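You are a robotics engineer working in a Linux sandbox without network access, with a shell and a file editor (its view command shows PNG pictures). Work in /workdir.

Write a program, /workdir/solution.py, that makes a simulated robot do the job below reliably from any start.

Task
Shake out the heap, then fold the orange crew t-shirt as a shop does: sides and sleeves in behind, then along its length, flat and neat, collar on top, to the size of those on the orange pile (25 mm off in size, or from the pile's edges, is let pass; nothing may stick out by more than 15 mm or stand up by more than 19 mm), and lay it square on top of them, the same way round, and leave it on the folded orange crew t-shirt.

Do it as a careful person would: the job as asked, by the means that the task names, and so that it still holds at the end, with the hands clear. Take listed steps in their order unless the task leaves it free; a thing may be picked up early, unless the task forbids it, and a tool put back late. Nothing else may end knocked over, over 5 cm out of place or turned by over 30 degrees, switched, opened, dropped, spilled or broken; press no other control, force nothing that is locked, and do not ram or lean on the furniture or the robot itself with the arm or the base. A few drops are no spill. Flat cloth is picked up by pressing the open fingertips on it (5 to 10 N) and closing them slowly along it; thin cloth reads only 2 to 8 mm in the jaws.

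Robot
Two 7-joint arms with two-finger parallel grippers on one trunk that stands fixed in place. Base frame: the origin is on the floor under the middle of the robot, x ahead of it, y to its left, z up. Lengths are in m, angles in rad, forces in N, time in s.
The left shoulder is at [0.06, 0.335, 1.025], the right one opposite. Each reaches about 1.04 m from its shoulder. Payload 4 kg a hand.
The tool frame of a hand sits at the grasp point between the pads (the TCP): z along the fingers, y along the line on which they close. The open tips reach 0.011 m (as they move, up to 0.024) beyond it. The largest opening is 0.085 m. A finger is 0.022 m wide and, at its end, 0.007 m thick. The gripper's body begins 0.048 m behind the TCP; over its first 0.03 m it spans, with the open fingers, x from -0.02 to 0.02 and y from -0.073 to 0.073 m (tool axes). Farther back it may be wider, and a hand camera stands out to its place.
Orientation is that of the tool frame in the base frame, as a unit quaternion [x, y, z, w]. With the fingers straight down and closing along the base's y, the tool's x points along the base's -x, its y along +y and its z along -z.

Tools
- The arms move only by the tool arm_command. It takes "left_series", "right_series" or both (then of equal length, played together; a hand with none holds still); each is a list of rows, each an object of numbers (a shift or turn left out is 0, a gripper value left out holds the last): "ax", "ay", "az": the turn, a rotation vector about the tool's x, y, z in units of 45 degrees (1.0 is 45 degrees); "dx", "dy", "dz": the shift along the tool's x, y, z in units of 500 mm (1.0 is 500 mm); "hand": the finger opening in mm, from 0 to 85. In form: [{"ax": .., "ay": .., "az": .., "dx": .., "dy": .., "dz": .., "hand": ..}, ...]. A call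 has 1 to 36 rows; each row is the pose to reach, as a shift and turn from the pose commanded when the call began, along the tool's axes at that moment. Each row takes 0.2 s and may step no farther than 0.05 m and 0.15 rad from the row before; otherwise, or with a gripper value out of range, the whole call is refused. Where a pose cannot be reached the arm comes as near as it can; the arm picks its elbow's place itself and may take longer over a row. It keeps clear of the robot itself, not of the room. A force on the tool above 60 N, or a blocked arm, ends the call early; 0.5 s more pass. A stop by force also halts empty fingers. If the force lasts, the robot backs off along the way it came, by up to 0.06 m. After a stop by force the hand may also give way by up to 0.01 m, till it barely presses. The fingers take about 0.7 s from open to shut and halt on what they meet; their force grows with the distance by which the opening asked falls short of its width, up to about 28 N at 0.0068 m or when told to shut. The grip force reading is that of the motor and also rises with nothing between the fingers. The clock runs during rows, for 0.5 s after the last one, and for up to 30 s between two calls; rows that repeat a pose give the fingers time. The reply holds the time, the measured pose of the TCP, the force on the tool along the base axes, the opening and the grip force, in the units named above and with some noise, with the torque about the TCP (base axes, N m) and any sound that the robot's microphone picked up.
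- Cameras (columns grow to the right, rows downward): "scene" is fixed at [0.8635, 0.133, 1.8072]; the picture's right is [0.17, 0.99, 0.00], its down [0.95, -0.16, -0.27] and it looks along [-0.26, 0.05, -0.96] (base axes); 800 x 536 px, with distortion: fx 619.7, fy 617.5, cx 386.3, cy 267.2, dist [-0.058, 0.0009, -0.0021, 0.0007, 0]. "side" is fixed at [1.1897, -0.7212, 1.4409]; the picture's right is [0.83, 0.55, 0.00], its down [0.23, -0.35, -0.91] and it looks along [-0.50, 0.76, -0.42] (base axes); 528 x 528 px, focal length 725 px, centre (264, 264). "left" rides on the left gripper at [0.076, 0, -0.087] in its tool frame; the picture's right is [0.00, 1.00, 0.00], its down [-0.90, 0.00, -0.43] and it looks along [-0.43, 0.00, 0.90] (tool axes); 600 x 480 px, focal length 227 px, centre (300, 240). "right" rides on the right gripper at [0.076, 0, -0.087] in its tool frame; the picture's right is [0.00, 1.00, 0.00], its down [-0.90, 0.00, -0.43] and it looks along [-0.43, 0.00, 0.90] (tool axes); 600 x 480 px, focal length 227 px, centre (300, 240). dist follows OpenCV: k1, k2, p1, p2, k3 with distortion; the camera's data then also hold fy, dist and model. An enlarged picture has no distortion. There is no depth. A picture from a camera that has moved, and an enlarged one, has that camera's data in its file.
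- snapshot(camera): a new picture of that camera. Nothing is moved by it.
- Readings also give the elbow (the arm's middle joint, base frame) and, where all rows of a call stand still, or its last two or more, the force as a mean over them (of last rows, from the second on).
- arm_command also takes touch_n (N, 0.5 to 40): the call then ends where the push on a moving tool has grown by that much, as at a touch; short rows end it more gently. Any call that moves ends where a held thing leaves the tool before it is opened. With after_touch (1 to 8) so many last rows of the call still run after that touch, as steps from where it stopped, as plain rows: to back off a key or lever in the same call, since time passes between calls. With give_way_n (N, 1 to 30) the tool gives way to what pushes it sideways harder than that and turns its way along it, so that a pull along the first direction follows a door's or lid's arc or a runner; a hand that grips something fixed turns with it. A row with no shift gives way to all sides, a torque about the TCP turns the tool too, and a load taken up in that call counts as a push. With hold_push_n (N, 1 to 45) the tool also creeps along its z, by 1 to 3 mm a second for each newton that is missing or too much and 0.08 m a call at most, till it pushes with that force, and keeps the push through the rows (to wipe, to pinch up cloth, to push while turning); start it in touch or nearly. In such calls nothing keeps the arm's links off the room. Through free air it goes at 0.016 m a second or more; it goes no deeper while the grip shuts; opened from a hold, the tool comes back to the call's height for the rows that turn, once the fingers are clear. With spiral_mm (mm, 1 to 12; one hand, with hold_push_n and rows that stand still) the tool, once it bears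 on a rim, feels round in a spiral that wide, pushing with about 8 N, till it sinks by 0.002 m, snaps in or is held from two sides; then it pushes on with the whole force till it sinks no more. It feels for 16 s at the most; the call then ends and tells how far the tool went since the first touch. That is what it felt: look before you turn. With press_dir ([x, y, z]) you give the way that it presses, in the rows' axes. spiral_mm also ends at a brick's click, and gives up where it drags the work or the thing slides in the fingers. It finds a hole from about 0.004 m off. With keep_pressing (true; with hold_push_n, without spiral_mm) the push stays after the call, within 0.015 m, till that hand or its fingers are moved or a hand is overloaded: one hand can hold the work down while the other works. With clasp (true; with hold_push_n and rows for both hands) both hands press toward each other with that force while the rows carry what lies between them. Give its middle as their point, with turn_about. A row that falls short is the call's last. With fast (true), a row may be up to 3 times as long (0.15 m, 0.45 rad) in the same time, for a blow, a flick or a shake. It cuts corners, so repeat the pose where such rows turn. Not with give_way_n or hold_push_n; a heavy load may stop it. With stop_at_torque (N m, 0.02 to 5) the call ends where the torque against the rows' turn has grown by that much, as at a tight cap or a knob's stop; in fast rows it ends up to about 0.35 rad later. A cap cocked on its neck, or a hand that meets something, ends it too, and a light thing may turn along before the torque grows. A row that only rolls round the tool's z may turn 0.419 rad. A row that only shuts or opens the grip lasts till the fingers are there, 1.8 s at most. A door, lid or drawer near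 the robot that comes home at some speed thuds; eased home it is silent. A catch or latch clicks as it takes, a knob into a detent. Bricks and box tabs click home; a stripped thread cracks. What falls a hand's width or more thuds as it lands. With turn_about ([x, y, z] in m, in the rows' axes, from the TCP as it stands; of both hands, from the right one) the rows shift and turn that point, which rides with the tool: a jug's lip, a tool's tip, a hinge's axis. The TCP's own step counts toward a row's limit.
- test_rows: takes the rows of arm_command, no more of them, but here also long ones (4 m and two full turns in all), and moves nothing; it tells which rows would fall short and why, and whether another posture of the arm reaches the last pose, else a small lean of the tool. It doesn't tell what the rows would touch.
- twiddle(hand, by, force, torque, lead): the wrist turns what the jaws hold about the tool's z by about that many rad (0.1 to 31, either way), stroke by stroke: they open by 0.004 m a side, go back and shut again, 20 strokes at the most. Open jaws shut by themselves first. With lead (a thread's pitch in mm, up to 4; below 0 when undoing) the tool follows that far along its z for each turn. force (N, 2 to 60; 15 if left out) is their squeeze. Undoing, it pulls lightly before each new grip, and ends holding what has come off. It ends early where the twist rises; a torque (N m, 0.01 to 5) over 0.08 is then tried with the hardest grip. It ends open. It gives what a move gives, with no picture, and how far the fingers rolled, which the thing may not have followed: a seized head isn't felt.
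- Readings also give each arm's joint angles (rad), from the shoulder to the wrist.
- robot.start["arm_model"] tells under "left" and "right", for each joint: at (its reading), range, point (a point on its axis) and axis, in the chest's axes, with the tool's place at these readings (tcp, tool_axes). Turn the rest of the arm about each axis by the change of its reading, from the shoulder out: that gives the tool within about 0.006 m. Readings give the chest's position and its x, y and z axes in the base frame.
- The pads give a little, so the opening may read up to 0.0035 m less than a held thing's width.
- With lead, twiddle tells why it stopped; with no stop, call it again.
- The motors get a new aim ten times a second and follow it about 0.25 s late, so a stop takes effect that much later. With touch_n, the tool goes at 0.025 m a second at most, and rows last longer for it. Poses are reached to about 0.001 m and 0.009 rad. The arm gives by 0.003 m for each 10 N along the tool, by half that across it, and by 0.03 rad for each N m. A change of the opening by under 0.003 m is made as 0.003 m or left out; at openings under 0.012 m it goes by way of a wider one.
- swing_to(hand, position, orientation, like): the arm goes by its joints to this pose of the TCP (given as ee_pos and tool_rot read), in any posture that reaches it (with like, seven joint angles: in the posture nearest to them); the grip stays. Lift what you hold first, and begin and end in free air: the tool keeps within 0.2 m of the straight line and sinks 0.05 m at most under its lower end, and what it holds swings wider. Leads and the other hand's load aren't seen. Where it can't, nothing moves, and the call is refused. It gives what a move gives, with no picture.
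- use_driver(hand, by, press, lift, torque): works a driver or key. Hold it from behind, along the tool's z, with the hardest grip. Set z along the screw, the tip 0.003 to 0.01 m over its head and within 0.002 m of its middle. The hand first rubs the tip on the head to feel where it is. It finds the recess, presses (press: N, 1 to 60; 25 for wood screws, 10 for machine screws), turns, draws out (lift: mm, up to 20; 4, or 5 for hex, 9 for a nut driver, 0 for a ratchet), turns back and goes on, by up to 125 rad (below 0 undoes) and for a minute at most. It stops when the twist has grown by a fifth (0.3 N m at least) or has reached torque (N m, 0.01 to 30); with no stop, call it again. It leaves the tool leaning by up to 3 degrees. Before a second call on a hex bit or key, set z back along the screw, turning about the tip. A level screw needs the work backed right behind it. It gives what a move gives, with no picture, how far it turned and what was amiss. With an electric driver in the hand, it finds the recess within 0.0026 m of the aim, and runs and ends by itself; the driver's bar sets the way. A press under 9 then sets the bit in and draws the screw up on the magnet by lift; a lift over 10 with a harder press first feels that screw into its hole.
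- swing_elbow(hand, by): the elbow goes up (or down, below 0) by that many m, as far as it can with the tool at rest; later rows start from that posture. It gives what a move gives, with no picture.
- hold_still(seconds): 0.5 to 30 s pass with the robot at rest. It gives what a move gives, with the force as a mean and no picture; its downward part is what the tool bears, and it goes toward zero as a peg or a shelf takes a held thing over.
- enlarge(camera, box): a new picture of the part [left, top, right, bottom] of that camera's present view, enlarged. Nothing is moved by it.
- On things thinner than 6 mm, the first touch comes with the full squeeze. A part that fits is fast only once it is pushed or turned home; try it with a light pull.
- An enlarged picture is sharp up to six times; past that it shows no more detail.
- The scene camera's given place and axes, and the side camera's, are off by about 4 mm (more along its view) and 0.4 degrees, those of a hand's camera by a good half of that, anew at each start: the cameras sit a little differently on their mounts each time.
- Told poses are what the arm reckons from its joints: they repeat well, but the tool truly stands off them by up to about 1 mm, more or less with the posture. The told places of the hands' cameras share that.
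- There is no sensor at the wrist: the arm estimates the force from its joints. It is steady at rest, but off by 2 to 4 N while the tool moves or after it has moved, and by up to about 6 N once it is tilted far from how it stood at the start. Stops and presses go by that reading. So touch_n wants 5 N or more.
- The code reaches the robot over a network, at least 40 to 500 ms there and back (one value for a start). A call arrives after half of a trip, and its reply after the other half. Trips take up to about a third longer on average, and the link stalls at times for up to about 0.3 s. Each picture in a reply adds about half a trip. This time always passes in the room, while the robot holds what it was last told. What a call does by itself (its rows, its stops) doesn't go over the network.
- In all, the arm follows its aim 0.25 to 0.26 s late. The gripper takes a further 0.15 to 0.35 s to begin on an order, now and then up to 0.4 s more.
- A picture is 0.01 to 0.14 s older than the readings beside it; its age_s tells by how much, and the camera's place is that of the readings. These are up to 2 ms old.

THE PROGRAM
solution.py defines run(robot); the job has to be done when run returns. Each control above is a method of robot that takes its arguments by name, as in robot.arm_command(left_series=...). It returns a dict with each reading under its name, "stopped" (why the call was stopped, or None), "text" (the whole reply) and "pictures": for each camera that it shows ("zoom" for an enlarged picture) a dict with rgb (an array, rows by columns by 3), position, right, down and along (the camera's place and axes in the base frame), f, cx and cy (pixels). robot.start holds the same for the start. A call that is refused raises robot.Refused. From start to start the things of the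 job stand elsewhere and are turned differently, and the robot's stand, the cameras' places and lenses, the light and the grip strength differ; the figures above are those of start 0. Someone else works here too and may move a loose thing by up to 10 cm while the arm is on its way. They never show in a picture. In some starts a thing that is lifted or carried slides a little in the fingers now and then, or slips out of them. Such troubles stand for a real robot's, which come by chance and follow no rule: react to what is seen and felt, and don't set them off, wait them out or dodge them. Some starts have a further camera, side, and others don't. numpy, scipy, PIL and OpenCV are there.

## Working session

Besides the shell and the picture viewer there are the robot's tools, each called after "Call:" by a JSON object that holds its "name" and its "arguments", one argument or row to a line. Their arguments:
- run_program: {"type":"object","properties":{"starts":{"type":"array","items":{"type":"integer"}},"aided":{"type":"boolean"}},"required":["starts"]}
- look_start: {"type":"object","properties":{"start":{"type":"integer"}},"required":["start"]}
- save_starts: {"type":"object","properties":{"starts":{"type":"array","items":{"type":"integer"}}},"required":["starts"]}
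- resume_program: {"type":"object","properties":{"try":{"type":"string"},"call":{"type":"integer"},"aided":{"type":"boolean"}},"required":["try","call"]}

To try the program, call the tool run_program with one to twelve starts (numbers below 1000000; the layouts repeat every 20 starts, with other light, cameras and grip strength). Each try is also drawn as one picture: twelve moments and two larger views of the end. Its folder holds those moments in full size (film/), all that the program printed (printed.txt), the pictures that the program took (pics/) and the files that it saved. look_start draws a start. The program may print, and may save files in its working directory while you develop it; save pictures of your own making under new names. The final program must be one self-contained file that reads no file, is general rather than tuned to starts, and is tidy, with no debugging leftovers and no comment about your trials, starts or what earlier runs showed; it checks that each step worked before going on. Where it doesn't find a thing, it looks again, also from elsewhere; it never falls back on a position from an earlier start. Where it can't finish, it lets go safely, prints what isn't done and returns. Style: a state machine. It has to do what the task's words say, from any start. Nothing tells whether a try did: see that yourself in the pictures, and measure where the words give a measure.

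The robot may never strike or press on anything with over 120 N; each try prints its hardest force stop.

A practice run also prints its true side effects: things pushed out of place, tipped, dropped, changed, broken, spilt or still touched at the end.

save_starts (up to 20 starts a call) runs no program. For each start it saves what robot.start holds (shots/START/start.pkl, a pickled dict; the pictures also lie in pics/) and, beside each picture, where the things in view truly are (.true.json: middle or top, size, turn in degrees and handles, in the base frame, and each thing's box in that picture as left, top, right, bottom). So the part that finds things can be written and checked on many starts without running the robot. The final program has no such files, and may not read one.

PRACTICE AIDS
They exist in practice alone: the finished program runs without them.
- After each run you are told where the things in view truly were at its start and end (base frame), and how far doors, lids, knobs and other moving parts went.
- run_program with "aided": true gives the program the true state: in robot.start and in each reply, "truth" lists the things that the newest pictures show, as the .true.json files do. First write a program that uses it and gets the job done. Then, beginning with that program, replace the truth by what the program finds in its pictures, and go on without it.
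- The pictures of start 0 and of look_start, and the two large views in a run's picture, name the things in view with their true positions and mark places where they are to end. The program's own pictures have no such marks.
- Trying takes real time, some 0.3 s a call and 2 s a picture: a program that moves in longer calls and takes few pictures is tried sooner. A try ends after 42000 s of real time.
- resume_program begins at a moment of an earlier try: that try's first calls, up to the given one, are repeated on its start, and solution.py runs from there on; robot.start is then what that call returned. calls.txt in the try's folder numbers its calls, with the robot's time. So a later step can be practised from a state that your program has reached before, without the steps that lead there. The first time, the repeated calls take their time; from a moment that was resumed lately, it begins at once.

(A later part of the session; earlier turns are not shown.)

```bash
cd /workdir; cat src/3_sight* src/4_scene*
```

```text
# ---------------------------------------------------------------------------- sight

TABLE_RED_TO_BLUE = 0.69
CELL = 0.002
GRID_ORIGIN = np.array([0.2, -0.75])
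GRID = GRID_ORIGIN + CELL * np.dstack(np.mgrid[:550, :800])


def cell_of(point):
    return np.round((np.asarray(point)[..., :2] - GRID_ORIGIN) / CELL).astype(int)


def disc(radius):
    size = 2 * round(radius / CELL) + 1
    return cv2.getStructuringElement(cv2.MORPH_ELLIPSE, (size, size))


def opened(mask, radius):
    return cv2.morphologyEx(mask.astype(np.uint8), cv2.MORPH_OPEN, disc(radius)) > 0


def grown(mask, radius):
    return cv2.distanceTransform((~mask).astype(np.uint8), cv2.DIST_L2, 5) * CELL <= radius


def hull_mask(points):
    mask = np.zeros(GRID.shape[:2], np.uint8)
    cv2.fillConvexPoly(mask, cv2.convexHull(cell_of(points)[:, ::-1].astype(np.int32)), 1)
    return mask > 0


def blobs(mask, least_area):
    """The connected parts of a mask with their holes filled, the largest first."""
    count, labels, stats, _ = cv2.connectedComponentsWithStats(mask.astype(np.uint8), connectivity=4)
    areas = stats[:, cv2.CC_STAT_AREA] * CELL**2
    order = sorted((k for k in range(1, count) if areas[k] >= least_area), key=lambda k: -areas[k])
    return [ndimage.binary_fill_holes(labels == k) for k in order]


def fit_line(stations, values):
    """The slope and the offset of a line through the values, unmoved by a few stray ones."""
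    first, second = np.triu_indices(len(stations), len(stations) // 3)
    slope = np.median((values[second] - values[first]) / (stations[second] - stations[first]))
    return slope, np.median(values - slope * stations)


def project(picture, points):
    rays = points - np.asarray(picture["position"])
    depth = np.maximum(rays @ picture["along"], 1e-3)
    return (picture["f"] * (rays @ picture["right"]) / depth + picture["cx"],
            picture["f"] * (rays @ picture["down"]) / depth + picture["cy"])


def sample(picture, places, level):
    """The colours that a picture shows at these places of a level plane; black if unseen."""
    columns, rows = project(picture, np.dstack([places, np.full(places.shape[:2], level)]))
    return cv2.remap(np.asarray(picture["rgb"]), columns.astype(np.float32), rows.astype(np.float32), cv2.INTER_LINEAR)


def stereo_level(first, second, region, levels):
    """The height at which two pictures of a flat region agree best."""
    places = GRID[region][::3][:30000, None]

    def agreement(level):
        a, b = (sample(picture, places, level)[:, 0].sum(axis=1, dtype=float) for picture in (first, second))
        seen = (a > 0) & (b > 0)
        if seen.sum() < 100:
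            return -1.0
        return np.corrcoef(np.diff(a[seen]), np.diff(b[seen]))[0, 1]

    coarse = max(np.arange(*levels, 0.005), key=agreement)
    return float(max(coarse + np.arange(-0.004, 0.0045, 0.001), key=agreement))


def relief(first, second, places, levels):
    """The height of a surface over a grid of places, from two pictures of it."""
    def blurred(image, width):
        return cv2.GaussianBlur(image, (0, 0), width)

    def agreement(level):
        greys = (sample(picture, places, level).sum(axis=2, dtype=np.float32) for picture in (first, second))
        a, b = (blurred(grey, 0.8) - blurred(grey, 4) for grey in greys)
        return blurred(blurred(a * b, 3) / np.sqrt(blurred(a * a, 3) * blurred(b * b, 3) + 1e-3), 5)

    scores = np.array([agreement(level) for level in levels])
    heights = levels[scores.argmax(axis=0)]
    return ndimage.median_filter(np.where(scores.max(axis=0) > 0.3, heights, np.median(heights)), 11)


def balanced(colours):
    """Red, green and blue, with overexposed red restored and the camera's cast taken out by the table's blue."""
    red, green, blue = cv2.split(cv2.GaussianBlur(colours.astype(np.float32), (0, 0), 0.8))
    red = np.where(red > 0.95 * np.percentile(red, 99.9), np.maximum(red, 2 * green - blue), red)
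    lit = (red > 50) & (blue > 50)
    cast = np.percentile(red[lit] / blue[lit], 20) / TABLE_RED_TO_BLUE if lit.any() else 1.0
    gain = np.sqrt(np.clip(cast, 0.75, 1.3))
    return red / gain, green, blue * gain


class View:
    """A picture as seen from above on a level plane, sorted into cloth and bare table."""

    def __init__(self, picture, level):
        self.camera, self.level = np.asarray(picture["position"]), level
        red, green, blue = balanced(sample(picture, GRID, level))
        warmth = (red - blue) / (red + blue + 1)
        hue = (green - blue) / np.maximum(red - blue, 1)
        orange = (red > 70) & (hue > 0.2) & (hue < 0.95)
        sure = orange & (warmth > 0.2)
        limit = np.clip(0.45 * np.median(warmth[sure]), 0.14, 0.2) if sure.any() else 0.2
        self.cloth = opened(orange & (warmth > limit), 0.004)
        self.bare = (warmth < -0.05) & (blue > 70)
        self.white = (warmth < limit) & (blue > 0.7 * np.median(red[sure] if sure.any() else red))

    def shadow(self, points):
        """The cells behind a convex body, as the camera sees it."""
        rays = points - self.camera
        return hull_mask(self.camera + rays * ((self.level - self.camera[2]) / rays[:, 2:]))


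class Frame:
    """Plane coordinates: along a heading, and across it to the left."""

    def __init__(self, origin, heading):
        self.origin, self.heading = np.asarray(origin, float), heading
        self.along = np.array([np.cos(heading), np.sin(heading)])
        self.across = np.array([-self.along[1], self.along[0]])

    def at(self, along, across):
        return self.origin + np.multiply.outer(along, self.along) + np.multiply.outer(across, self.across)

    def of(self, points):
        offset = np.asarray(points)[..., :2] - self.origin
        return offset @ self.along, offset @ self.across


class Shape:
    """The silhouette of a piece of cloth."""

    def __init__(self, mask, view):
        self.mask = mask
        self.points = GRID[::2, ::2][mask[::2, ::2]]
        self.centre = self.points.mean(axis=0)
        self.area = mask.sum() * CELL**2
        contours, _ = cv2.findContours(mask.astype(np.uint8), cv2.RETR_EXTERNAL, cv2.CHAIN_APPROX_NONE)
        self.outline = GRID_ORIGIN + CELL * np.vstack(contours)[:, 0, ::-1]
        self.print = GRID[mask & view.white & ~view.cloth]

    def shows_print(self):
        return len(self.print) * CELL**2 > 0.0015

    def farthest(self, direction, among=None):
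        points = self.outline if among is None else self.outline[among]
        if not len(points):
            raise Trouble("no cloth where a corner should be")
        extent = points @ unit(direction)
        return points[extent > extent.max() - CELL].mean(axis=0)

    def inside(self, corner, inset):
        """The place that far in from a corner."""
        gaps = np.linalg.norm(self.points - corner, axis=1)
        return corner + inset * unit(self.points[gaps < gaps.min() + 0.04].mean(axis=0) - corner)

    def sides(self, frame, stations):
        """How far right and left the outline lies at each station along the frame."""
        return self._crossings(*frame.of(self.outline), stations)

    def ends(self, frame, stations):
        """How far back and ahead the outline lies at each station across the frame."""
        return self._crossings(*frame.of(self.outline)[::-1], stations)

    @staticmethod
    def _crossings(keys, values, stations):
        groups = [values[np.abs(keys - station) < 1.5 * CELL] for station in stations]
        if not all(map(len, groups)):
            raise Trouble("the cloth is not of the expected shape")
        return np.array([(group.min(), group.max()) for group in groups]).T

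    def centred(self, frame, stations):
        """The frame moved onto the middle line between the two sides."""
        slope, offset = fit_line(stations, self.sides(frame, stations).mean(axis=0))
        return Frame(frame.at(0, offset), frame.heading + np.arctan(slope))

    def far_end(self, frame, half_width=0.1):
        """The frame moved ahead to where the cloth ends."""
        _, ends = self.ends(frame, np.linspace(-half_width, half_width, 15))
        return Frame(frame.at(np.median(ends), 0), frame.heading)


# A four-sided piece of cloth. Its frame lies at the middle of its near end and points away from the robot.
Block = namedtuple("Block", "frame length width")


def fit_block(shape):
    corners = cv2.boxPoints(cv2.minAreaRect(shape.outline.astype(np.float32)))
    edges = corners[1] - corners[0], corners[2] - corners[1]
    edge = max(edges, key=lambda e: abs(unit(e)[0]))
    frame = Frame(corners.mean(axis=0), np.arctan(edge[1] / edge[0]))
    stations = np.linspace(-0.38, 0.38, 21) * np.linalg.norm(edge)
    frame = shape.centred(frame, stations)
    right, left = shape.sides(frame, stations)
    width = np.median(left - right)
    near, far = shape.ends(frame, np.linspace(-0.4, 0.4, 41) * width)
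    start, end = np.percentile(near, 10), np.percentile(far, 90)
    return Block(Frame(frame.at(start, 0), frame.heading), end - start, width)


def find_hem(shape):
    """A frame at the middle of the hem, pointing out of the shirt, or None if no flat lower body shows."""
    depth = 0.27

    def match(heading):
        frame = Frame((0, 0), heading)
        along, across = frame.of(shape.points)
        hem = np.percentile(along, 99) + 0.005
        end = across[along > hem - depth]
        middle = end.mean()
        inside = np.sum(np.abs(end - middle) < BODY_WIDTH / 2)
        overlap = inside / (depth * BODY_WIDTH / (2 * CELL) ** 2 + len(end) - inside)
        return overlap + 0.05 * np.cos(heading), Frame(frame.at(hem, middle), heading)

    score, frame = max(map(match, np.radians(np.arange(-180, 180, 3))), key=lambda found: found[0])
    if score < 0.89:
        return None
    stations = np.linspace(-depth, -0.06, 12)
    frame = shape.centred(frame, stations)
    if np.percentile(np.abs(np.abs(shape.sides(frame, stations)) - BODY_WIDTH / 2), 80) > 0.025:
        return None
    return shape.far_end(frame, 0.17)


def lies_flat(shape, hem):
    """Whether the shirt lies at its full length and width, with straight sides."""
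    along, across = hem.of(shape.outline)
    if not BODY_LENGTH - 0.03 < -along.min() < BODY_LENGTH + 0.04:
        return False
    edges = np.abs(shape.sides(hem, np.linspace(-ARMPIT_FROM_HEM + 0.05, -0.04, 16)))
    shoulders = np.abs(shape.sides(hem, [-SLEEVE_FROM_HEM]))
    collar = across[along < along.min() + 0.05]
    return (np.abs(edges - BODY_WIDTH / 2).max() < 0.025 and edges.mean() > BODY_WIDTH / 2 - 0.012
            and shoulders.min() > 0.4 * BODY_WIDTH and abs(collar.min() + collar.max()) < 0.12)


def bulge(stations, edge):
    """How far an edge strays at most from its own straight line."""
    return np.abs(edge - np.polyval(fit_line(stations, edge), stations)).max()


def protruding_tips(shape, views):
    """A heap's outline, first the points that stick out farthest and lie low, so that all views agree."""
    disputed = np.any([view.cloth for view in views], axis=0) & ~np.all([view.cloth for view in views], axis=0)
    doubt = cv2.blur(disputed.astype(np.float32), (21, 21))[tuple(cell_of(shape.outline).T)]
    score = np.linalg.norm(shape.outline - shape.centre, axis=1) - 0.1 * doubt
    return shape.outline[np.argsort(-score)]


def displacement(shape, view, point, radius):
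    """How far the cloth about a point lies from where the shape has it, or None if it looks different."""
    search = round(0.02 / CELL)
    weights = disc(radius)
    half = len(weights) // 2
    row, column = cell_of(point)

    def around(image, size):
        return np.pad(image, size)[row:row + 2 * size + 1, column:column + 2 * size + 1].astype(np.float32)

    seen = (around(view.cloth, half) - around(view.bare, half)) * weights
    expected = 2 * around(shape.mask, half + search) - 1
    agreement = cv2.matchTemplate(expected, seen, cv2.TM_CCORR) / (np.abs(seen).sum() + 1)
    shifts = CELL * (search - np.dstack(np.indices(agreement.shape)))
    best = np.unravel_index(np.argmax(agreement - 3 * np.linalg.norm(shifts, axis=2)), agreement.shape)
    return shifts[best] if agreement[best] > 0.7 else None


class Scene:
    """The table, the pile and the shirt, as last seen."""

    def __init__(self, pictures):
        """Finds the table and the pile in two pictures that one camera took from different places."""
        views = [View(picture, 0.75) for picture in pictures]
        free = self._table_top(views[0].bare & views[1].bare) & ~grown(views[0].cloth | views[1].cloth, 0.04)
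        self.level = stereo_level(*pictures, free, (0.68, 0.82))
        bare = np.any([opened(View(picture, self.level).bare, 0.006) for picture in pictures], axis=0)
        self.table = hull_mask(GRID[self._table_top(bare)])
        self.near_edge = np.median([GRID[column, 0, 0].min() for column in self.table.T if column.any()])
        self.pile = self.shirt = None
        self.views, self.touches = {}, []
        self.pile_height = 0.04
        if not any(map(self.find_pile, pictures)):
            raise Trouble("the pile is not in view")
        levels = self.level + 0.01, self.level + 0.15
        self.pile_height = stereo_level(*pictures, hull_mask(self.pile_corners(-0.06)), levels) - self.level
        self.find_pile(pictures[1])

    @staticmethod
    def _table_top(bare):
        tops = blobs(bare, 0.1)
        if not tops:
            raise Trouble("the table is not in view")
        return tops[0]

    @property
    def pile_level(self):
        return self.level + self.pile_height

    def felt(self, level):
        """Takes the table's height from the fingers, once they have pressed on it."""
        self.touches.append(level)
        self.level = float(np.percentile(self.touches, 30))

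    def update(self, pictures):
        self.views = {hand: self.view(picture) for hand, picture in pictures.items()}
        if "left" in pictures:
            self.find_pile(pictures["left"])
        self.shirt = self.find_shirt([self.views.get("right") or self.views["left"]])

    def view(self, picture):
        return View(picture, self.level + 0.005)

    def find_pile(self, picture):
        """Takes the pile from this picture if it shows there on its own; tells whether it does."""
        view = View(picture, self.pile_level - 0.006)
        found = []
        for mask in blobs(view.cloth & grown(self.table, 0.05), 0.06):
            shape = Shape(mask, view)
            short, long = sorted(cv2.minAreaRect(shape.outline.astype(np.float32))[1])
            known = self.pile is None or distance(shape.centre, self.pile_centre()) < 0.17
            if known and 0.24 < short < 0.36 and 0.33 < long < 0.44 and shape.area > 0.85 * short * long:
                found.append(fit_block(shape))
        if found:
            self.pile = found[0]
        return bool(found)

    def pile_centre(self):
        return self.pile.frame.at(self.pile.length / 2, 0)

    def pile_corners(self, margin):
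        frame, length, width = self.pile
        return np.array([frame.at(along, side * (width / 2 + margin))
                         for along in (-margin, length + margin) for side in (-1, 1)])

    def on_pile(self, pictures):
        """The outline of what lies on the pile, and places on its top with their heights."""
        views = [View(picture, self.pile_level + 0.016) for picture in pictures]
        pieces = blobs(views[0].cloth & views[1].cloth & grown(self.table, 0.05), 0.06)
        if not pieces:
            raise Trouble("the pile is not in view")
        shape = min((Shape(mask, views[0]) for mask in pieces), key=lambda s: distance(s.centre, self.pile_centre()))
        frame, length, width = self.pile
        places = frame.at(*np.mgrid[0.025:length - 0.04:0.0012, 0.03 - width / 2:width / 2 - 0.03:0.0012])
        heights = relief(*pictures, places, self.pile_level + np.arange(-0.015, 0.1, 0.0015))
        return shape, places.reshape(-1, 2), heights.ravel()

    def find_shirt(self, views):
        """The largest piece of cloth on the table, beside the pile, that all these views show."""
        box = np.array([raised(corner, level) for corner in self.pile_corners(0.02)
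                        for level in (self.level, self.pile_level)])
        cloth = grown(self.table, 0.08)
        for view in views:
            cloth = cloth & view.cloth & ~view.shadow(box)
        pieces = [piece for piece in blobs(cloth, 0.004) if (piece & self.table).sum() > piece.sum() / 3]
        return Shape(pieces[0], views[0]) if pieces else None

    def clear_of_edges(self, points, margin=0.02):
        """Whether fingers can be set down at these places: on the table and off the pile."""
        blocked = grown(~self.table, margin) | hull_mask(self.pile_corners(0.05))
        return ~blocked[tuple(cell_of(points).T)]

    def lane(self):
        """The y along which the shirt is laid: as near the pile as its sleeves allow."""
        near_right, _, far_right, _ = self.pile_corners(0.0)
        return float(np.clip(min(near_right[1] - 0.35, far_right[1] - 0.3), -0.14, -0.06))
```

```bash
cd /workdir; sed -n 1,300p src/5_job*
```

```text
# ---------------------------------------------------------------------------- job

# Where and how a hand pinches; goal is for the step that follows.
Spot = namedtuple("Spot", "place turn opening goal slide", defaults=(0.045, None, None))


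def straddle(edge, outward, bite):
    """The place and the opening that set one finger beside an edge and the other that far in."""
    return edge + (0.01 - bite) / 2 * outward, bite + 0.01


class Job:
    """The state machine. Each state is a method that returns the next one.

    begin > survey > pick > trail > span > exchange > hang > survey > take_hem > draw_flat
    > survey > fold_sides > fold_length > carry > inspect. A step that fails leads to recover,
    a shirt that lies badly on the pile to take_off, and too many failures to give_up.
    """

    def __init__(self, robot):
        self.robot = robot
        self.arms = Arms(robot)
        self.scene = None
        self.undone = "the shirt is not shaken out, folded or laid on the pile"
        self.shaken = False
        self.picker, self.wanted = "right", None
        self.trailer = None
        self.trails = self.spreads = self.troubles = 0
        self.length = self.width = self.hem = self.half_body = None

    def run(self):
        state = self.begin
        while state:
            try:
                state = state()
            except (Trouble, self.robot.Refused, *UNMEASURABLE) as trouble:
                print("%s: %s" % (state.__name__, trouble))
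                self.troubles += 1
                state = self.recover if self.troubles < MOST_TROUBLES else self.give_up

    # ------------------------------------------------------------ looking and pinching

    def table(self, point, height=0.0):
        return raised(point, self.scene.level + height)

    def look(self, hands=HANDS, letting_go=None, opening=0.045):
        """Looks at the table with these hands, after some have let go along the given ways."""
        ways = {hand: list((letting_go or {}).get(hand, [])) for hand in hands}
        steps = max(map(len, ways.values()))
        for hand, way in ways.items():
            way += [Via()] * (steps - len(way))
            way += [Via(LOOKOUT[hand], aim(0, 0.35), OPEN, 0.13)]
        if letting_go:
            self.arms.release(ways, opening)
        elif any(distance(self.arms.tip(hand), LOOKOUT[hand]) > 0.02 for hand in hands):
            self.arms.move(ways)
        for hand in hands:
            if self.arms.contorted(hand):
                self.arms.swing(hand, LOOKOUT[hand])
        for shift in (None,) + OTHER_VIEWS:
            if shift:
                self.arms.move({hand: [Via(LOOKOUT[hand] + shift)] for hand in hands}, 0.1)
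            self.scene.update({hand: self.arms.picture(hand) for hand in hands})
            if self.scene.shirt:
                return
        raise Missing("the shirt is not in view")

    def over_pile(self, aside=0.0):
        """An enlarged picture from above the pile."""
        turn = aim(0, 0.13)
        camera = raised(self.scene.pile_centre() + (-0.025, aside), self.scene.pile_level + 0.5)
        self.arms.move({"left": [Via(camera - turn.apply([0.076, 0, -0.087 - TCP_TO_TIP]), turn, OPEN), Via()]}, 0.13)
        return self.robot.enlarge(camera="left", box=[125, 5, 475, 285])["pictures"]["zoom"]

    def view_pile_top(self):
        return self.scene.on_pile([self.over_pile(aside) for aside in (0.05, -0.05)])

    def lifted(self, hand, height=0.08):
        return Via(self.arms.tip(hand) + height * UP, pace=0.045)

    def grasp(self, plan, all_layers=False):
        """Pinches at the spots that the plan gives for the last look. Looks and tries again if need be."""
        lookers = [hand for hand in HANDS if hand not in self.arms.holding]
        deeper, wary = 0.0, True
        for _ in range(4):
            spots = plan(deeper)
            low = {hand: self.table(spot.place, fingertip_drop(spot.turn, spot.opening)) for hand, spot in spots.items()}
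            above = {hand: Via(low[hand] - 0.07 * spot.turn.apply(UP) + 0.04 * UP, spot.turn, spot.opening)
                     for hand, spot in spots.items()}
            self.arms.move({hand: [above.get(hand) or self.aside(hand)] for hand in lookers}, 0.11)
            shifts = {hand: displacement(self.scene.shirt, self.scene.view(self.arms.picture(hand)), spot.place, 0.05)
                      for hand, spot in spots.items()}
            if wary and any(shift is None for shift in shifts.values()):
                wary = False
                self.look(lookers)
                continue
            for hand, shift in shifts.items():
                if shift is not None:
                    low[hand][:2] += shift
            self.arms.move({hand: [Via(low[hand] + 0.025 * UP), Via(low[hand] + 0.001 * UP, pace=0.012)] for hand in spots})
            openings = {hand: spot.opening for hand, spot in spots.items()}
            slides = {hand: spot.slide for hand, spot in spots.items() if spot.slide is not None}
            try:
                self.scene.felt(self.arms.pinch(openings, 2 if self.scene.touches else 6, slides))
                if not all_layers or deeper > 0.01 or self.arms.holds_all_layers():
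                    return spots
            except Slipped:
                if not self.arms.holding >= set(HANDS) - set(lookers):
                    raise
            deeper += 0.007
            self.look(lookers, {hand: [self.lifted(hand)] for hand in spots})
        raise Trouble("the cloth would not be pinched")

    def can_pinch(self, hand, place):
        return reach(hand, self.table(place)) < PINCH_REACH + 0.02 and self.scene.clear_of_edges(place, 0.005)

    def corner_spot(self, hand, corner, inset, yaw=None):
        place = self.scene.shirt.inside(corner, inset)
        if not self.can_pinch(hand, place):
            raise OutOfReach("a corner lies out of the %s hand's reach" % hand)
        return Spot(place, level_aim(hand, self.table(place), yaw))

    # ------------------------------------------------------------ carrying cloth

    def aside(self, hand):
        return Via(self.table((0.5, self.scene.lane() + SIDE[hand] * 0.52), 0.45), aim(0, 0.35), OPEN)

    def hold_up(self, spread, height, middle, tilt):
        """Raises the cloth between both hands, side by side."""
        self.arms.move({hand: [self.lifted(hand, 0.06),
                               Via(self.table((0.62, middle + SIDE[hand] * spread / 2), height), aim(0, tilt))]
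                        for hand in HANDS}, 0.11)

    def draw(self, stations, spread, middle):
        """Takes both hands side by side through stations of x, height, tilt and pace."""
        self.arms.move({hand: [Via(self.table((x, middle + SIDE[hand] * spread / 2), height), aim(0, tilt), None, pace)
                               for x, height, tilt, pace in stations] for hand in HANDS})

    def lay_toward_robot(self, drop, far, near, spread, middle):
        """Lets the lowest part of the hanging cloth land far out, and lays the rest toward the robot."""
        self.draw([(far + 0.02, drop + 0.05, 1.3, 0.08), (far, drop - 0.03, 1.3, 0.05), (near, 0.025, 0.2, 0.06)],
                  spread, middle)

    def lay_tail(self, hand, lower):
        """Trails the hanging shirt sideways; tells whether its lowest point then lies free on the table."""
        free, side, lane = OTHER[hand], SIDE[hand], self.scene.lane()
        stations = (0.65, 0, 0.8, None), (0.63, 0.28, 0.56, aim(0, 0.5)), (0.62, 0.38, 0.52, None), (0.6, 0.48, 0.42, aim(0, 0.3))
        self.arms.move({hand: [Via(self.table((x, lane + side * out), height - lower), turn) for x, out, height, turn in stations],
                        free: [self.aside(free), Via(), Via(LOOKOUT[free])]}, 0.06)
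        try:
            self.look([free])
        except Missing:
            return False
        return side * (self.arms.tip(hand)[1] - self.scene.shirt.farthest((0, -side))[1]) > 0.24

    def drop_first_corner(self):
        """Leaves the shirt hanging from the corner that was taken last."""
        hand = self.trailer
        self.arms.release({hand: [Via(self.arms.tip(hand) + (-0.08, SIDE[hand] * 0.08, 0.03))]}, 0.06)

    def middle_for(self, spread):
        """The y about which hands this far apart keep clear of the pile."""
        return min(self.scene.lane(), self.scene.pile_corners(0.0)[:, 1].min() - 0.04 - spread / 2)

    def put_down(self):
        """Lowers whatever the hands hold onto the table."""
        def way(hand):
            if hand not in self.arms.holding:
                return [self.lifted(hand), self.aside(hand)]
            y = self.scene.lane() + SIDE[hand] * 0.12
            return [self.lifted(hand), Via(self.table((0.8, y), 0.7), aim(0, 0.8)), Via(self.table((0.58, y), 0.08), aim(0, 0.3))]

        if self.arms.holding:
            self.arms.move({hand: way(hand) for hand in HANDS}, 0.06)

    # ------------------------------------------------------------ states: from the heap to a flat shirt

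    def begin(self):
        """Finds the table, the pile and the shirt. After a failure it looks from elsewhere."""
        shift = OTHER_VIEWS[self.troubles % len(OTHER_VIEWS)] if self.troubles else 0.0
        for hand in reversed(HANDS):
            self.arms.swing(hand, LOOKOUT[hand] + shift)
        pictures = [self.arms.picture("left")]
        self.arms.move({"left": [Via(self.arms.tip("left") + (0, 0.3, 0))]}, 0.1)
        pictures.append(self.arms.picture("left"))
        self.scene = Scene(pictures)
        self.length, self.width = self.scene.pile.length + 0.012, self.scene.pile.width + 0.007
        self.look()
        return self.survey

    def survey(self):
        """Decides from the last look how to go on."""
        shirt = self.scene.shirt
        hem = find_hem(shirt) if self.shaken else None
        if hem is None or self.spreads >= 3:
            return self.pick
        flat = lies_flat(shirt, hem)
        if shirt.shows_print() and (flat or self.spreads):
            self.picker, self.wanted = "right", self.sleeve_tip(hem, "left")
            return self.pick
        place = (self.scene.near_edge + HEM_FROM_EDGE, self.scene.lane())
        if flat and abs(hem.heading) < 0.12 and np.all(np.abs(hem.origin - place) < (0.035, 0.05)):
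            return self.fold_sides
        return self.take_hem

    def pick(self):
        """Pinches a point of the heap that sticks out. After a failure the other hand tries."""
        if self.arms.time() > LAST_PICK:
            return self.give_up
        picker, wanted = self.picker, self.wanted
        self.picker, self.wanted = OTHER[picker], None
        self.trails = self.spreads = 0

        def plan(deeper):
            views = list(self.scene.views.values())
            tips = protruding_tips(self.scene.find_shirt(views) or self.scene.shirt, views)
            if wanted is not None:
                tips = tips[np.argsort(np.linalg.norm(tips - wanted, axis=1))]
            for tip in tips[self.scene.clear_of_edges(tips)]:
                for hand in (picker, OTHER[picker]):
                    if self.can_pinch(hand, self.scene.shirt.inside(tip, 0.014 + deeper)):
                        return {hand: self.corner_spot(hand, tip, 0.014 + deeper)}
            raise Missing("no edge of the shirt lies free on the table")

        try:
            self.grasp(plan)
        except Missing:
            return self.take_off
        self.picker = "right"
        return self.trail

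    def trail(self):
        """Shakes the shirt out by one hand, trails its lowest point on the table and pinches that."""
        self.trails += 1
        (hand,) = self.arms.holding
        free, side, lane = OTHER[hand], SIDE[hand], self.scene.lane()
        self.arms.move({hand: [self.lifted(hand, 0.06), Via(self.table((0.66, lane + 0.12), 0.88), aim(-0.4 * side, 0.9))],
                        free: [Via(), self.aside(free)]}, 0.12)
        self.arms.shake(2)
        self.trailer, self.shaken = hand, True
        self.undone = "the shirt is not folded or laid on the pile"
        if not any(self.lay_tail(hand, lower) for lower in (0.0, 0.28)):
            raise Trouble("the shirt's lowest point does not lie on the table")
        self.grasp(lambda deeper: {free: self.corner_spot(free, self.scene.shirt.farthest((0, -side)), 0.012 + deeper)})
        return self.span

    def span(self):
        """Stretches the shirt along its diagonal and lays it down, so that the free sleeve points away."""
        self.hold_up(min(self.arms.spread(), 0.7), 0.66, self.scene.lane() - 0.05, 0.6)
        length = self.arms.pull_taut(DIAGONAL)
        if length < 0.9 * DIAGONAL and self.trails < 3:
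            self.drop_first_corner()
            return self.trail
        self.arms.shake(1)
        spread = length - 0.03
        self.lay_toward_robot(0.5, 0.88, self.scene.near_edge + 0.03, spread, self.middle_for(spread))
        return self.exchange

    def exchange(self):
        """Exchanges the second corner for the one that points away."""
        keeper, free = self.trailer, OTHER[self.trailer]
        self.look([free], {free: [self.lifted(free)]})
        try:
            self.grasp(lambda deeper: {free: self.corner_spot(free, self.scene.shirt.farthest((1, 0)), 0.016 + deeper)})
        except OutOfReach:
            self.wanted = self.scene.shirt.farthest((1, 0))
            self.look(HANDS, {keeper: [self.lifted(keeper)]})
            return self.pick
        return self.hang

    def hang(self):
        """Tells from the taut length what the hands hold. From both sleeves it lays the body down."""
        self.hold_up(min(self.arms.spread(), 0.62), 0.74, self.middle_for(SLEEVE_SPAN), 0.6)
        length = self.arms.pull_taut(SLEEVE_SPAN)
        if abs(length - BODY_WIDTH) < 0.06:
            self.spreads += 1
            return self.draw_flat
        if not SLEEVE_SPAN - 0.058 < length < SLEEVE_SPAN + 0.044 and self.trails < 3:
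            self.drop_first_corner()
            return self.trail
        self.arms.shake(2)
        spread = length - 0.016
        self.lay_toward_robot(SLEEVE_FROM_HEM, 0.95, 0.47, spread, self.middle_for(spread))
        self.look(HANDS, {hand: [self.lifted(hand)] for hand in HANDS})
        return self.survey

    def take_hem(self):
        """Pinches both corners of the hem."""
        def plan(deeper):
            shirt = self.scene.shirt
            hem = find_hem(shirt)
            if hem is None:
                raise Trouble("the hem is not in view")
            at_hem = hem.of(shirt.outline)[0] > -0.15
            corners = sorted((shirt.farthest(hem.along + side * hem.across, at_hem) for side in (1, -1)),
                             key=lambda corner: -corner[1])
            return {hand: self.corner_spot(hand, corner, 0.019 + deeper, 0.0) for hand, corner in zip(HANDS, corners)}

        self.spreads += 1
        try:
```

```bash
cd /workdir; sed -n 300,570p src/5_job*; cat dev/ov_log.py dev/ov12.py
```

```text
        try:
            self.grasp(plan)
        except OutOfReach:
            return self.pick
        return self.draw_flat

    def draw_flat(self):
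        """Shakes the shirt by its hem and draws it flat over the table's near edge."""
        edge, lane = self.scene.near_edge, self.scene.lane()
        self.hold_up(min(self.arms.spread(), BODY_WIDTH - 0.06), 0.76, lane, 0.7)
        spread = self.arms.pull_taut(BODY_WIDTH - 0.015) - 0.014
        self.arms.shake(2)
        end = edge + HEM_FROM_EDGE - 0.02
        self.draw([(edge - 0.04, 0.72, 0.3, 0.08), (edge - 0.03, 0.35, 0.1, 0.1), (edge + 0.1, 0.12, 0.1, 0.07),
                   (end - 0.12, 0.06, 0.6, 0.06), (end, 0.022, 0.9, 0.04)], spread, lane)
        self.look(HANDS, {hand: [Via(self.arms.tip(hand) + (-0.02, 0, 0.08))] for hand in HANDS})
        return self.survey

    # ------------------------------------------------------------ states: folding

    def sleeve_tip(self, hem, side):
        shirt = self.scene.shirt
        along, _ = hem.of(shirt.outline)
        among = (along < -ARMPIT_FROM_HEM - 0.03) & self.scene.clear_of_edges(shirt.outline)
        return shirt.farthest(SIDE[side] * hem.across - 0.45 * hem.along, among)

    def side_edge(self, side, stations):
        """How far from the shirt's middle line its edge lies on that side."""
        return SIDE[side] * self.scene.shirt.sides(self.hem, stations)[int(side == "left")]

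    def follow_hem(self, side):
        """Finds the shirt's own frame anew, from the hem and one unfolded side."""
        shirt, sign = self.scene.shirt, SIDE[side]
        along, across = self.hem.of(shirt.points)
        self.hem = Frame(self.hem.at(np.percentile(along, 99), np.median(across)), self.hem.heading)
        stations = np.linspace(-ARMPIT_FROM_HEM + 0.07, -0.06, 12)
        slope, offset = np.polyfit(stations, sign * (self.side_edge(side, stations) - self.half_body), 1)
        self.hem = shirt.far_end(Frame(self.hem.at(0, offset), self.hem.heading + np.arctan(slope)))

    def fold_sides(self):
        """Folds both sides in over the back, with their sleeves."""
        shirt = self.scene.shirt
        self.hem = find_hem(shirt)
        self.half_body = np.median(np.abs(shirt.sides(self.hem, np.linspace(-0.3, -0.06, 12))))
        stations = np.linspace(-SLEEVE_FROM_HEM, -0.06, 12)
        for side in HANDS:
            self.fold_side(side, side == HANDS[-1])
            if np.abs(self.side_edge(side, stations) - self.width / 2).max() > 0.045:
                raise Trouble("the %s side does not lie folded in" % side)
        if not -0.05 < np.mean(sum(self.side_edge(side, stations) for side in HANDS)) - self.width < 0.015:
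            raise Trouble("the shirt is not as wide as the pile")
        return self.fold_length

    def fold_side(self, side, second):
        """Folds one side in: its own hand takes the hem corner, the other hand the sleeve."""
        sign, far, near = SIDE[side], side, OTHER[side]

        def spot(part, station, edge, outward, bite):
            crease = (self.width - NARROWER[part]) / 2
            if second:
                first = self.side_edge(OTHER[side], station + np.array([-0.03, 0, 0.03])).mean()
                crease += np.clip(crease - first, -0.012, 0.012)
            place, opening = straddle(edge, outward, bite)
            travel = sign * (self.hem.of(edge - bite * outward)[1] + self.hem.of(place)[1])
            travel -= 2 * (crease + SIDE_ALLOWANCE[part])
            return Spot(place, None, opening, -travel * sign * self.hem.across)

        def plan(deeper):
            self.follow_hem(side)
            hem = self.hem
            for inset in np.arange(0.025, 0.1, 0.004):
                edge = hem.at(-inset, sign * self.side_edge(side, [-inset])[0])
                corner = spot("hem", -0.08, edge, sign * hem.across, 0.023 + deeper)
                if (reach(far, self.table(corner.place)) < PINCH_REACH - 0.005
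                        and reach(far, self.table(corner.place + corner.goal, 0.025)) < FULL_REACH - 0.012):
                    break
            tip = self.sleeve_tip(hem, side)
            turn = level_aim(near, self.table(tip), tilt=0.75)
            closing = turn.apply([0, 1, 0])[:2]
            outward = closing * np.sign(sign * closing @ hem.across)
            sleeve = spot("sleeve", -SLEEVE_FROM_HEM + 0.02, tip, outward, 0.028 + deeper)
            return {far: corner._replace(turn=level_aim(far, self.table(corner.place), hem.heading)),
                    near: sleeve._replace(turn=turn)}

        ways, leaves = {}, {}
        for hand, (_, turn, _, travel, _) in self.grasp(plan).items():
            start = self.arms.tip(hand)[:2]
            end, arc = start + travel, min(0.36 * np.linalg.norm(travel) + 0.015, 0.075)
            last = leaned(hand, self.table(end, 0.02), turn) if hand == far else aim(0.6 * bearing(hand, end), 0.42)
            ways[hand] = [Via(self.table(start + 0.3 * travel, arc)),
                          Via(self.table(start + 0.7 * travel, arc), between(turn, last, 0.5)),
                          Via(self.table(end, fingertip_drop(last, 0.03) + (0.013 if hand == far else 0.019)), last)]
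            leaves[hand] = [Via(), Via(self.table(end, 0.09) - (0.02, 0, 0))]
        self.arms.move(ways, 0.04)
        self.look(HANDS, leaves, 0.03)

    def fold_length(self):
        """Folds the hem end over toward the robot, and leaves the collar end as long as the pile."""
        def plan(deeper):
            shirt = self.scene.shirt
            hem = shirt.far_end(fit_block(shirt).frame)
            for inset in np.arange(0.02, 0.1, 0.004):
                right, left = shirt.sides(hem, [-max(inset, 0.035)])[:, 0]
                bites = {hand: straddle(hem.at(-inset, edge), SIDE[hand] * hem.across, 0.028 + deeper)
                         for hand, edge in zip(HANDS, (left, right))}
                if all(reach(hand, self.table(place)) < PINCH_REACH - 0.003 for hand, (place, _) in bites.items()):
                    break
            travel = 2 * (BODY_LENGTH - self.length - inset) - LENGTH_ALLOWANCE
            return {hand: Spot(place, level_aim(hand, self.table(place), hem.heading), opening, -travel * hem.along,
                               -SIDE[hand] * (opening - 0.007) / 2 * hem.across)
                    for hand, (place, opening) in bites.items()}

        travel = self.grasp(plan)["left"].goal
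        starts = {hand: self.arms.tip(hand)[:2] for hand in HANDS}
        crease = (starts["left"] + starts["right"] + travel) / 2
        ways, leaves = {}, {}
        for hand, start in starts.items():
            end = start + 2 * ((crease - start) @ unit(travel)) * unit(travel)
            ways[hand] = [Via(self.table((start + end) / 2, 0.35 * distance(start, end))),
                          Via(self.table(end, 0.042), aim(0, 0.6))]
            leaves[hand] = [Via(), Via(self.table(end, 0.11) - (0.03, 0, 0))]
        self.arms.move(ways, 0.04)
        self.look(HANDS, leaves, 0.036)
        _, length, width = fit_block(self.scene.shirt)
        if not (-0.09 < length - self.length < 0.025 and -0.045 < width - self.width < 0.02):
            raise Trouble("the folded shirt is not of the pile's size")
        return self.carry

    # ------------------------------------------------------------ states: onto the pile

    def carry(self):
        """Lifts the shirt by its fold and takes it to the pile."""
        scene = self.scene
        if not any(scene.find_pile(self.over_pile(aside)) for aside in (0.0, 0.1, -0.1)):
            raise Trouble("the pile is not in view")

        def plan(deeper):
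            frame, length, _ = fit_block(scene.shirt)
            right, left = scene.shirt.sides(frame, length - np.array([0.03, 0.045, 0.06])).mean(axis=1)
            spots = {}
            for hand in HANDS:
                offset = SIDE[hand] * max((left - right) / 2 - CARRY_INSET, 0.1)
                across = (left + right) / 2 + offset
                place = frame.at(scene.shirt.ends(frame, [across])[1, 0] - CARRY_BITE - deeper, across)
                spots[hand] = Spot(place, level_aim(hand, self.table(place), frame.heading - np.pi / 2), 0.05, offset)
            return spots

        spots = self.grasp(plan, all_layers=True)
        along, _ = fit_block(scene.shirt).frame.of([spots[hand].place for hand in HANDS])
        holds = {hand: (extra, spots[hand].goal) for hand, extra in zip(HANDS, along - along.mean())}
        clear = scene.pile_height + self.length + 0.04
        self.arms.move({hand: [Via(self.table(spot.place - (0.03, 0), 0.14)),
                               Via(self.table(spot.place - (0.13, 0), clear + holds[hand][0]), aim(-np.pi / 2, 0))]
                        for hand, spot in spots.items()}, 0.04)
        self.lay_on_pile(holds)
        return self.inspect

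    def lay_on_pile(self, holds):
        """Lands the collar on the pile's far end, and lays the shirt from there toward the robot.

        Each hold tells by how much the shirt is longer at that hand, and where across it the hand is.
        """
        frame, top, length = self.scene.pile.frame, self.scene.pile_level, self.length

        def tips(along, height, lying):
            return {hand: raised(frame.at(along - lying * extra, across), top + height + (1 - lying) * extra)
                    for hand, (extra, across) in holds.items()}

        def station(along, height, lying, tilt, pace):
            while along > 0 and any(reach(*pair) > FULL_REACH - 0.003 for pair in tips(along, height, lying).items()):
                along -= 0.002
            turn = Rotation.from_rotvec(raised(-tilt * frame.across, 0)) * aim(frame.heading - np.pi / 2, 0)
            return {hand: Via(tip, turn, None, pace) for hand, tip in tips(along, height, lying).items()}

        def through(*stations, eased=False):
            self.arms.move({hand: [station(*figures)[hand] for figures in stations] for hand in HANDS}, eased=eased)

        through((0.14, length + 0.04, 0, 0.7, 0.036), eased=True)
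        through((length - 0.07, length + 0.015, 0, 1.35, 0.05), (length - 0.062, length - 0.035, 0, 1.35, 0.05),
                (0.193, 0.15, 0.5, 0.8, 0.04))
        through((0.024, 0.018, 1, 0, 0.03))
        self.arms.release({hand: [Via(self.arms.tip(hand) + (-0.01, 0, 0.09))] for hand in HANDS})
        self.arms.move({"right": [Via(LOOKOUT["right"], aim(0, 0.35), OPEN)],
                        "left": [Via(self.arms.tip("left") + 0.25 * UP, aim(0, 0.13), OPEN)]}, 0.12)

    def faults(self):
        """What is amiss with the shirt on the pile."""
        shape, _, heights = self.view_pile_top()
        pile = self.scene.pile
        frame = Frame(self.scene.pile_centre(), pile.frame.heading)
        size = np.array([self.length, self.width])
        low, high = np.min(frame.of(shape.outline), axis=1), np.max(frame.of(shape.outline), axis=1)
        lengthwise, crosswise = np.linspace(-0.42, 0.3, 30) * self.length, np.linspace(-0.38, 0.38, 20) * self.width
        fold = bulge(crosswise, shape.ends(frame, crosswise)[0])
        sides = max(bulge(lengthwise, side) for side in shape.sides(frame, lengthwise))
        checks = {
            "does not lie on the pile": np.median(heights) < self.scene.pile_level + 0.006,
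            "does not lie front up": not shape.shows_print(),
            "is not of the pile's size": np.abs(high - low - size).max() > OFF_SIZE,
            "is off the pile's edges": np.abs([high - size / 2, low + size / 2]).max() > OFF_SIZE,
            "has a part that sticks out": max(sides, fold) > STICK_OUT,
            "has a part that stands up": np.percentile(heights, 99) - np.median(heights) > STAND_UP,
        }
        return [fault for fault, found in checks.items() if found]

    def inspect(self):
        """Measures the shirt on the pile, and starts anew if it will not pass."""
        faults = self.faults()
        if not faults:
            print("Done: the shirt lies folded on the pile.")
            return None
        self.undone = "the shirt " + " and ".join(faults)
        print("inspect: " + self.undone)
        return self.take_off

    # ------------------------------------------------------------ states: after a mishap

    def take_off(self):
        """Lifts the shirt off the pile by its highest part."""
        if self.arms.time() > LAST_TAKE_OFF:
            return self.give_up
        _, places, heights = self.view_pile_top()
        place, height = places[heights.argmax()], heights.max()
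        if height < self.scene.pile_level + 0.018:
            raise Trouble("the shirt is not on the pile")
        tip = raised(place, height + 0.005)
        turn = level_aim("left", tip)
        self.arms.move({"left": [Via(tip + 0.08 * UP, turn, 0.06, 0.11), Via(tip, pace=0.02)]})
        self.arms.pinch({"left": 0.06}, 8)
        self.undone = "the shirt is not folded or laid on the pile"
        self.arms.move({"left": [Via(raised(place, height + 0.6), aim(0, 0.7))]}, 0.06)
        self.trails = self.spreads = 0
        return self.trail

    def recover(self):
        """Goes on with what one hand still holds, or else lets go and looks anew."""
        if self.scene is None:
            return self.begin
        if len(self.arms.holding) == 1 and self.trails < 4:
            free = OTHER[min(self.arms.holding)]
            self.arms.release({free: [self.lifted(free)]}, 0.06)
            return self.trail
        self.put_down()
        try:
            self.look(HANDS, {hand: [self.lifted(hand)] for hand in HANDS})
        except Missing:
            return self.take_off
        return self.survey

    def give_up(self):
        """Lets go over the table, takes the hands clear and tells what is left undone."""
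        for step in (self.put_down, lambda: self.arms.release({hand: [self.lifted(hand)] for hand in HANDS})):
            try:
                step()
            except (Trouble, self.robot.Refused) as trouble:
                print("give_up: %s" % trouble)
        print("Not done: %s." % self.undone)
        return None


def run(robot):
    Job(robot).run()


# ======================= dev overlay: logging =======================
import time, traceback
class Wall(Exception): pass
class Proxy:
    WALL=12600
    def __init__(s,robot):
        s.r=robot; s.start=robot.start; s.Refused=robot.Refused; s.f=open('log.txt','a'); s.w0=time.time(); s.calls=0; s.last=robot.start; s.T={}; s.take(robot.start); s.armed=True
    def log(s,*a):
        print(*[np.round(x,3).tolist() if isinstance(x,(np.ndarray,float)) else x for x in a],file=s.f,flush=True)
    def take(s,r):
        for t in r.get('truth') or []: s.T[t['name']]=t
    def shirt(s): return s.T.get('orange crew t-shirt')
    def keys(s):
        t=s.shirt(); return np.array(t['own_corners']+[t['neck']]) if t else None
    def where(s):
        return '/'.join([f.name for f in traceback.extract_stack() if f.name not in ('<module>','run','where','call','say','play','move','<lambda>','<dictcomp>') and not f.name.startswith(('_','dev_')) and f.filename==s.file][-4:])
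    file=(lambda:0).__code__.co_filename
    def __getattr__(s,name):
        fn=getattr(s.r,name)
        def call(**kw):
            if s.armed and time.time()-s.w0>s.WALL: s.armed=False; raise Wall()
            s.calls+=1
            try: r=fn(**kw)
            except s.Refused as e: s.log('#%d'%s.calls,name,s.where(),'REFUSED',str(e)[:300]); raise
            s.take(r)
            if name in('snapshot','enlarge'): s.log('  ',name,kw['camera'],'call',s.calls,s.where())
            else: s.last=r; s.say(name,kw)
            return r
        return call
    def say(s,name,kw):
        l=s.last; n=len(kw.get('left_series') or kw.get('right_series') or [])
        tip=lambda h:np.array(l[h+'_ee_pos'])+TCP_TO_TIP*Rotation.from_quat(l[h+'_tool_rot']).apply(UP)
        s.log('#%d'%s.calls,s.where()+'[%d]'%n,'t',l['time'],'wall %d'%(time.time()-s.w0),*[x for h in HANDS for x in (h[0].upper(),tip(h),round(l[h+'_finger_gap']*1000,1),l[h+'_grasp_force'],l[h+'_ft_force'])])
        for line in l['text'].split('\n'):
            if 'joints allow' not in line and (': ' not in line[:48] or 'reach' in line or 'stop' in line or 'sound' in line): s.log('     !',line[:230])
        s.log('     J',np.round(l['left_joint angles'],1),np.round(l['right_joint angles'],1))
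        if s.shirt(): s.log('     K',s.keys(),s.shirt()['lies_open'],s.shirt()['top_z'])
    def dev_snap(s,*cams):
        for c in cams:
            if c in s.start['pictures']: s.snapshot(camera=c)


# ======================= dev overlay: logging only =======================
Proxy.WALL=25000
class DevJob(Job):
    def note(s,tag):
        sc=s.scene; R=s.robot
        R.log('==',tag,'level',sc.level,'edge',float(sc.near_edge),'lane',sc.lane(),'pile',sc.pile_centre(),round(np.degrees(sc.pile.frame.heading),1),float(sc.pile.length),float(sc.pile.width),'top',float(sc.pile_level),'want',float(s.length),float(s.width))
    def begin(s):
        r=super().begin(); s.note('measured'); return r
    def grasp(s,plan,**k):
        def logged(deeper):
            spots=plan(deeper); K=s.robot.keys()
            for h,sp in spots.items():
                s.robot.log('   spot',h,sp.place,'deeper',deeper,'open',float(sp.opening),'goal',sp.goal if isinstance(sp.goal,(np.ndarray,float)) else '',*([] if K is None else ['key dist',np.linalg.norm(K[:,:2]-sp.place,axis=1)]))
            return spots
        return super().grasp(logged,**k)
    def survey(s):
        sh=s.scene.shirt; hem=find_hem(sh) if s.shaken else None
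        s.robot.log('   survey area',float(sh.area),'print',sh.shows_print(),'hem',hem and (hem.origin.round(3).tolist(),round(float(hem.heading),3),bool(lies_flat(sh,hem)),round(float(-hem.of(sh.outline)[0].min()),3)))
        return super().survey()
    def fold_side(s,side,second):
        super().fold_side(side,second)
        s.robot.log('   after side',side,*[(s.side_edge(h,np.linspace(-0.56,-0.03,8))*1000).round().astype(int).tolist() for h in HANDS])
    def fold_length(s):
        try: return super().fold_length()
        finally:
            b=fit_block(s.scene.shirt); s.robot.log('   packet',b.frame.origin,round(np.degrees(b.frame.heading),1),float(b.length),float(b.width))
    def lay_on_pile(s,holds):
        s.note('landing'); s.robot.log('   holds',*[np.array(v) for v in holds.values()]); super().lay_on_pile(holds)
    def view_pile_top(s):
        r=shape,_,h=super().view_pile_top(); fr=Frame(s.scene.pile_centre(),s.scene.pile.frame.heading); a=np.array(fr.of(shape.outline))
        s.robot.log('   TOP size',np.ptp(a,axis=1),'lo',a.min(1),'hi',a.max(1),'h',np.percentile(h,[50,75,99,100])-s.scene.pile_level); return r
    def inspect(s):
        r=super().inspect(); s.robot.dev_snap('side'); s.robot.log('   FINAL',r and s.undone,s.robot.shirt()); return r
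    def run(s):
        state=s.begin
        while state:
            s.state=state.__name__; s.robot.log('== STATE',s.state)
            try: state=state()
            except (Trouble,s.robot.Refused,*UNMEASURABLE) as e:
                s.robot.log('== TROUBLE',s.state,e,'' if isinstance(e,Trouble) else traceback.format_exc()); print(s.state,e); s.robot.dev_snap('scene','side'); s.troubles+=1
                state=s.recover if s.troubles<MOST_TROUBLES else s.give_up
class DevArms(Arms):
    def pull_taut(s,e):
        r=super().pull_taut(e); s.robot.log('   TAUT',s.job.state,r); return r
def run(robot):
    R=Proxy(robot); job=DevJob(R); job.arms=DevArms(R); job.arms.job=job
    try: job.run()
    except Exception as e:
        R.armed=False; R.log(traceback.format_exc()); print('error',repr(e)); R.dev_snap('scene','side','left','right')
```

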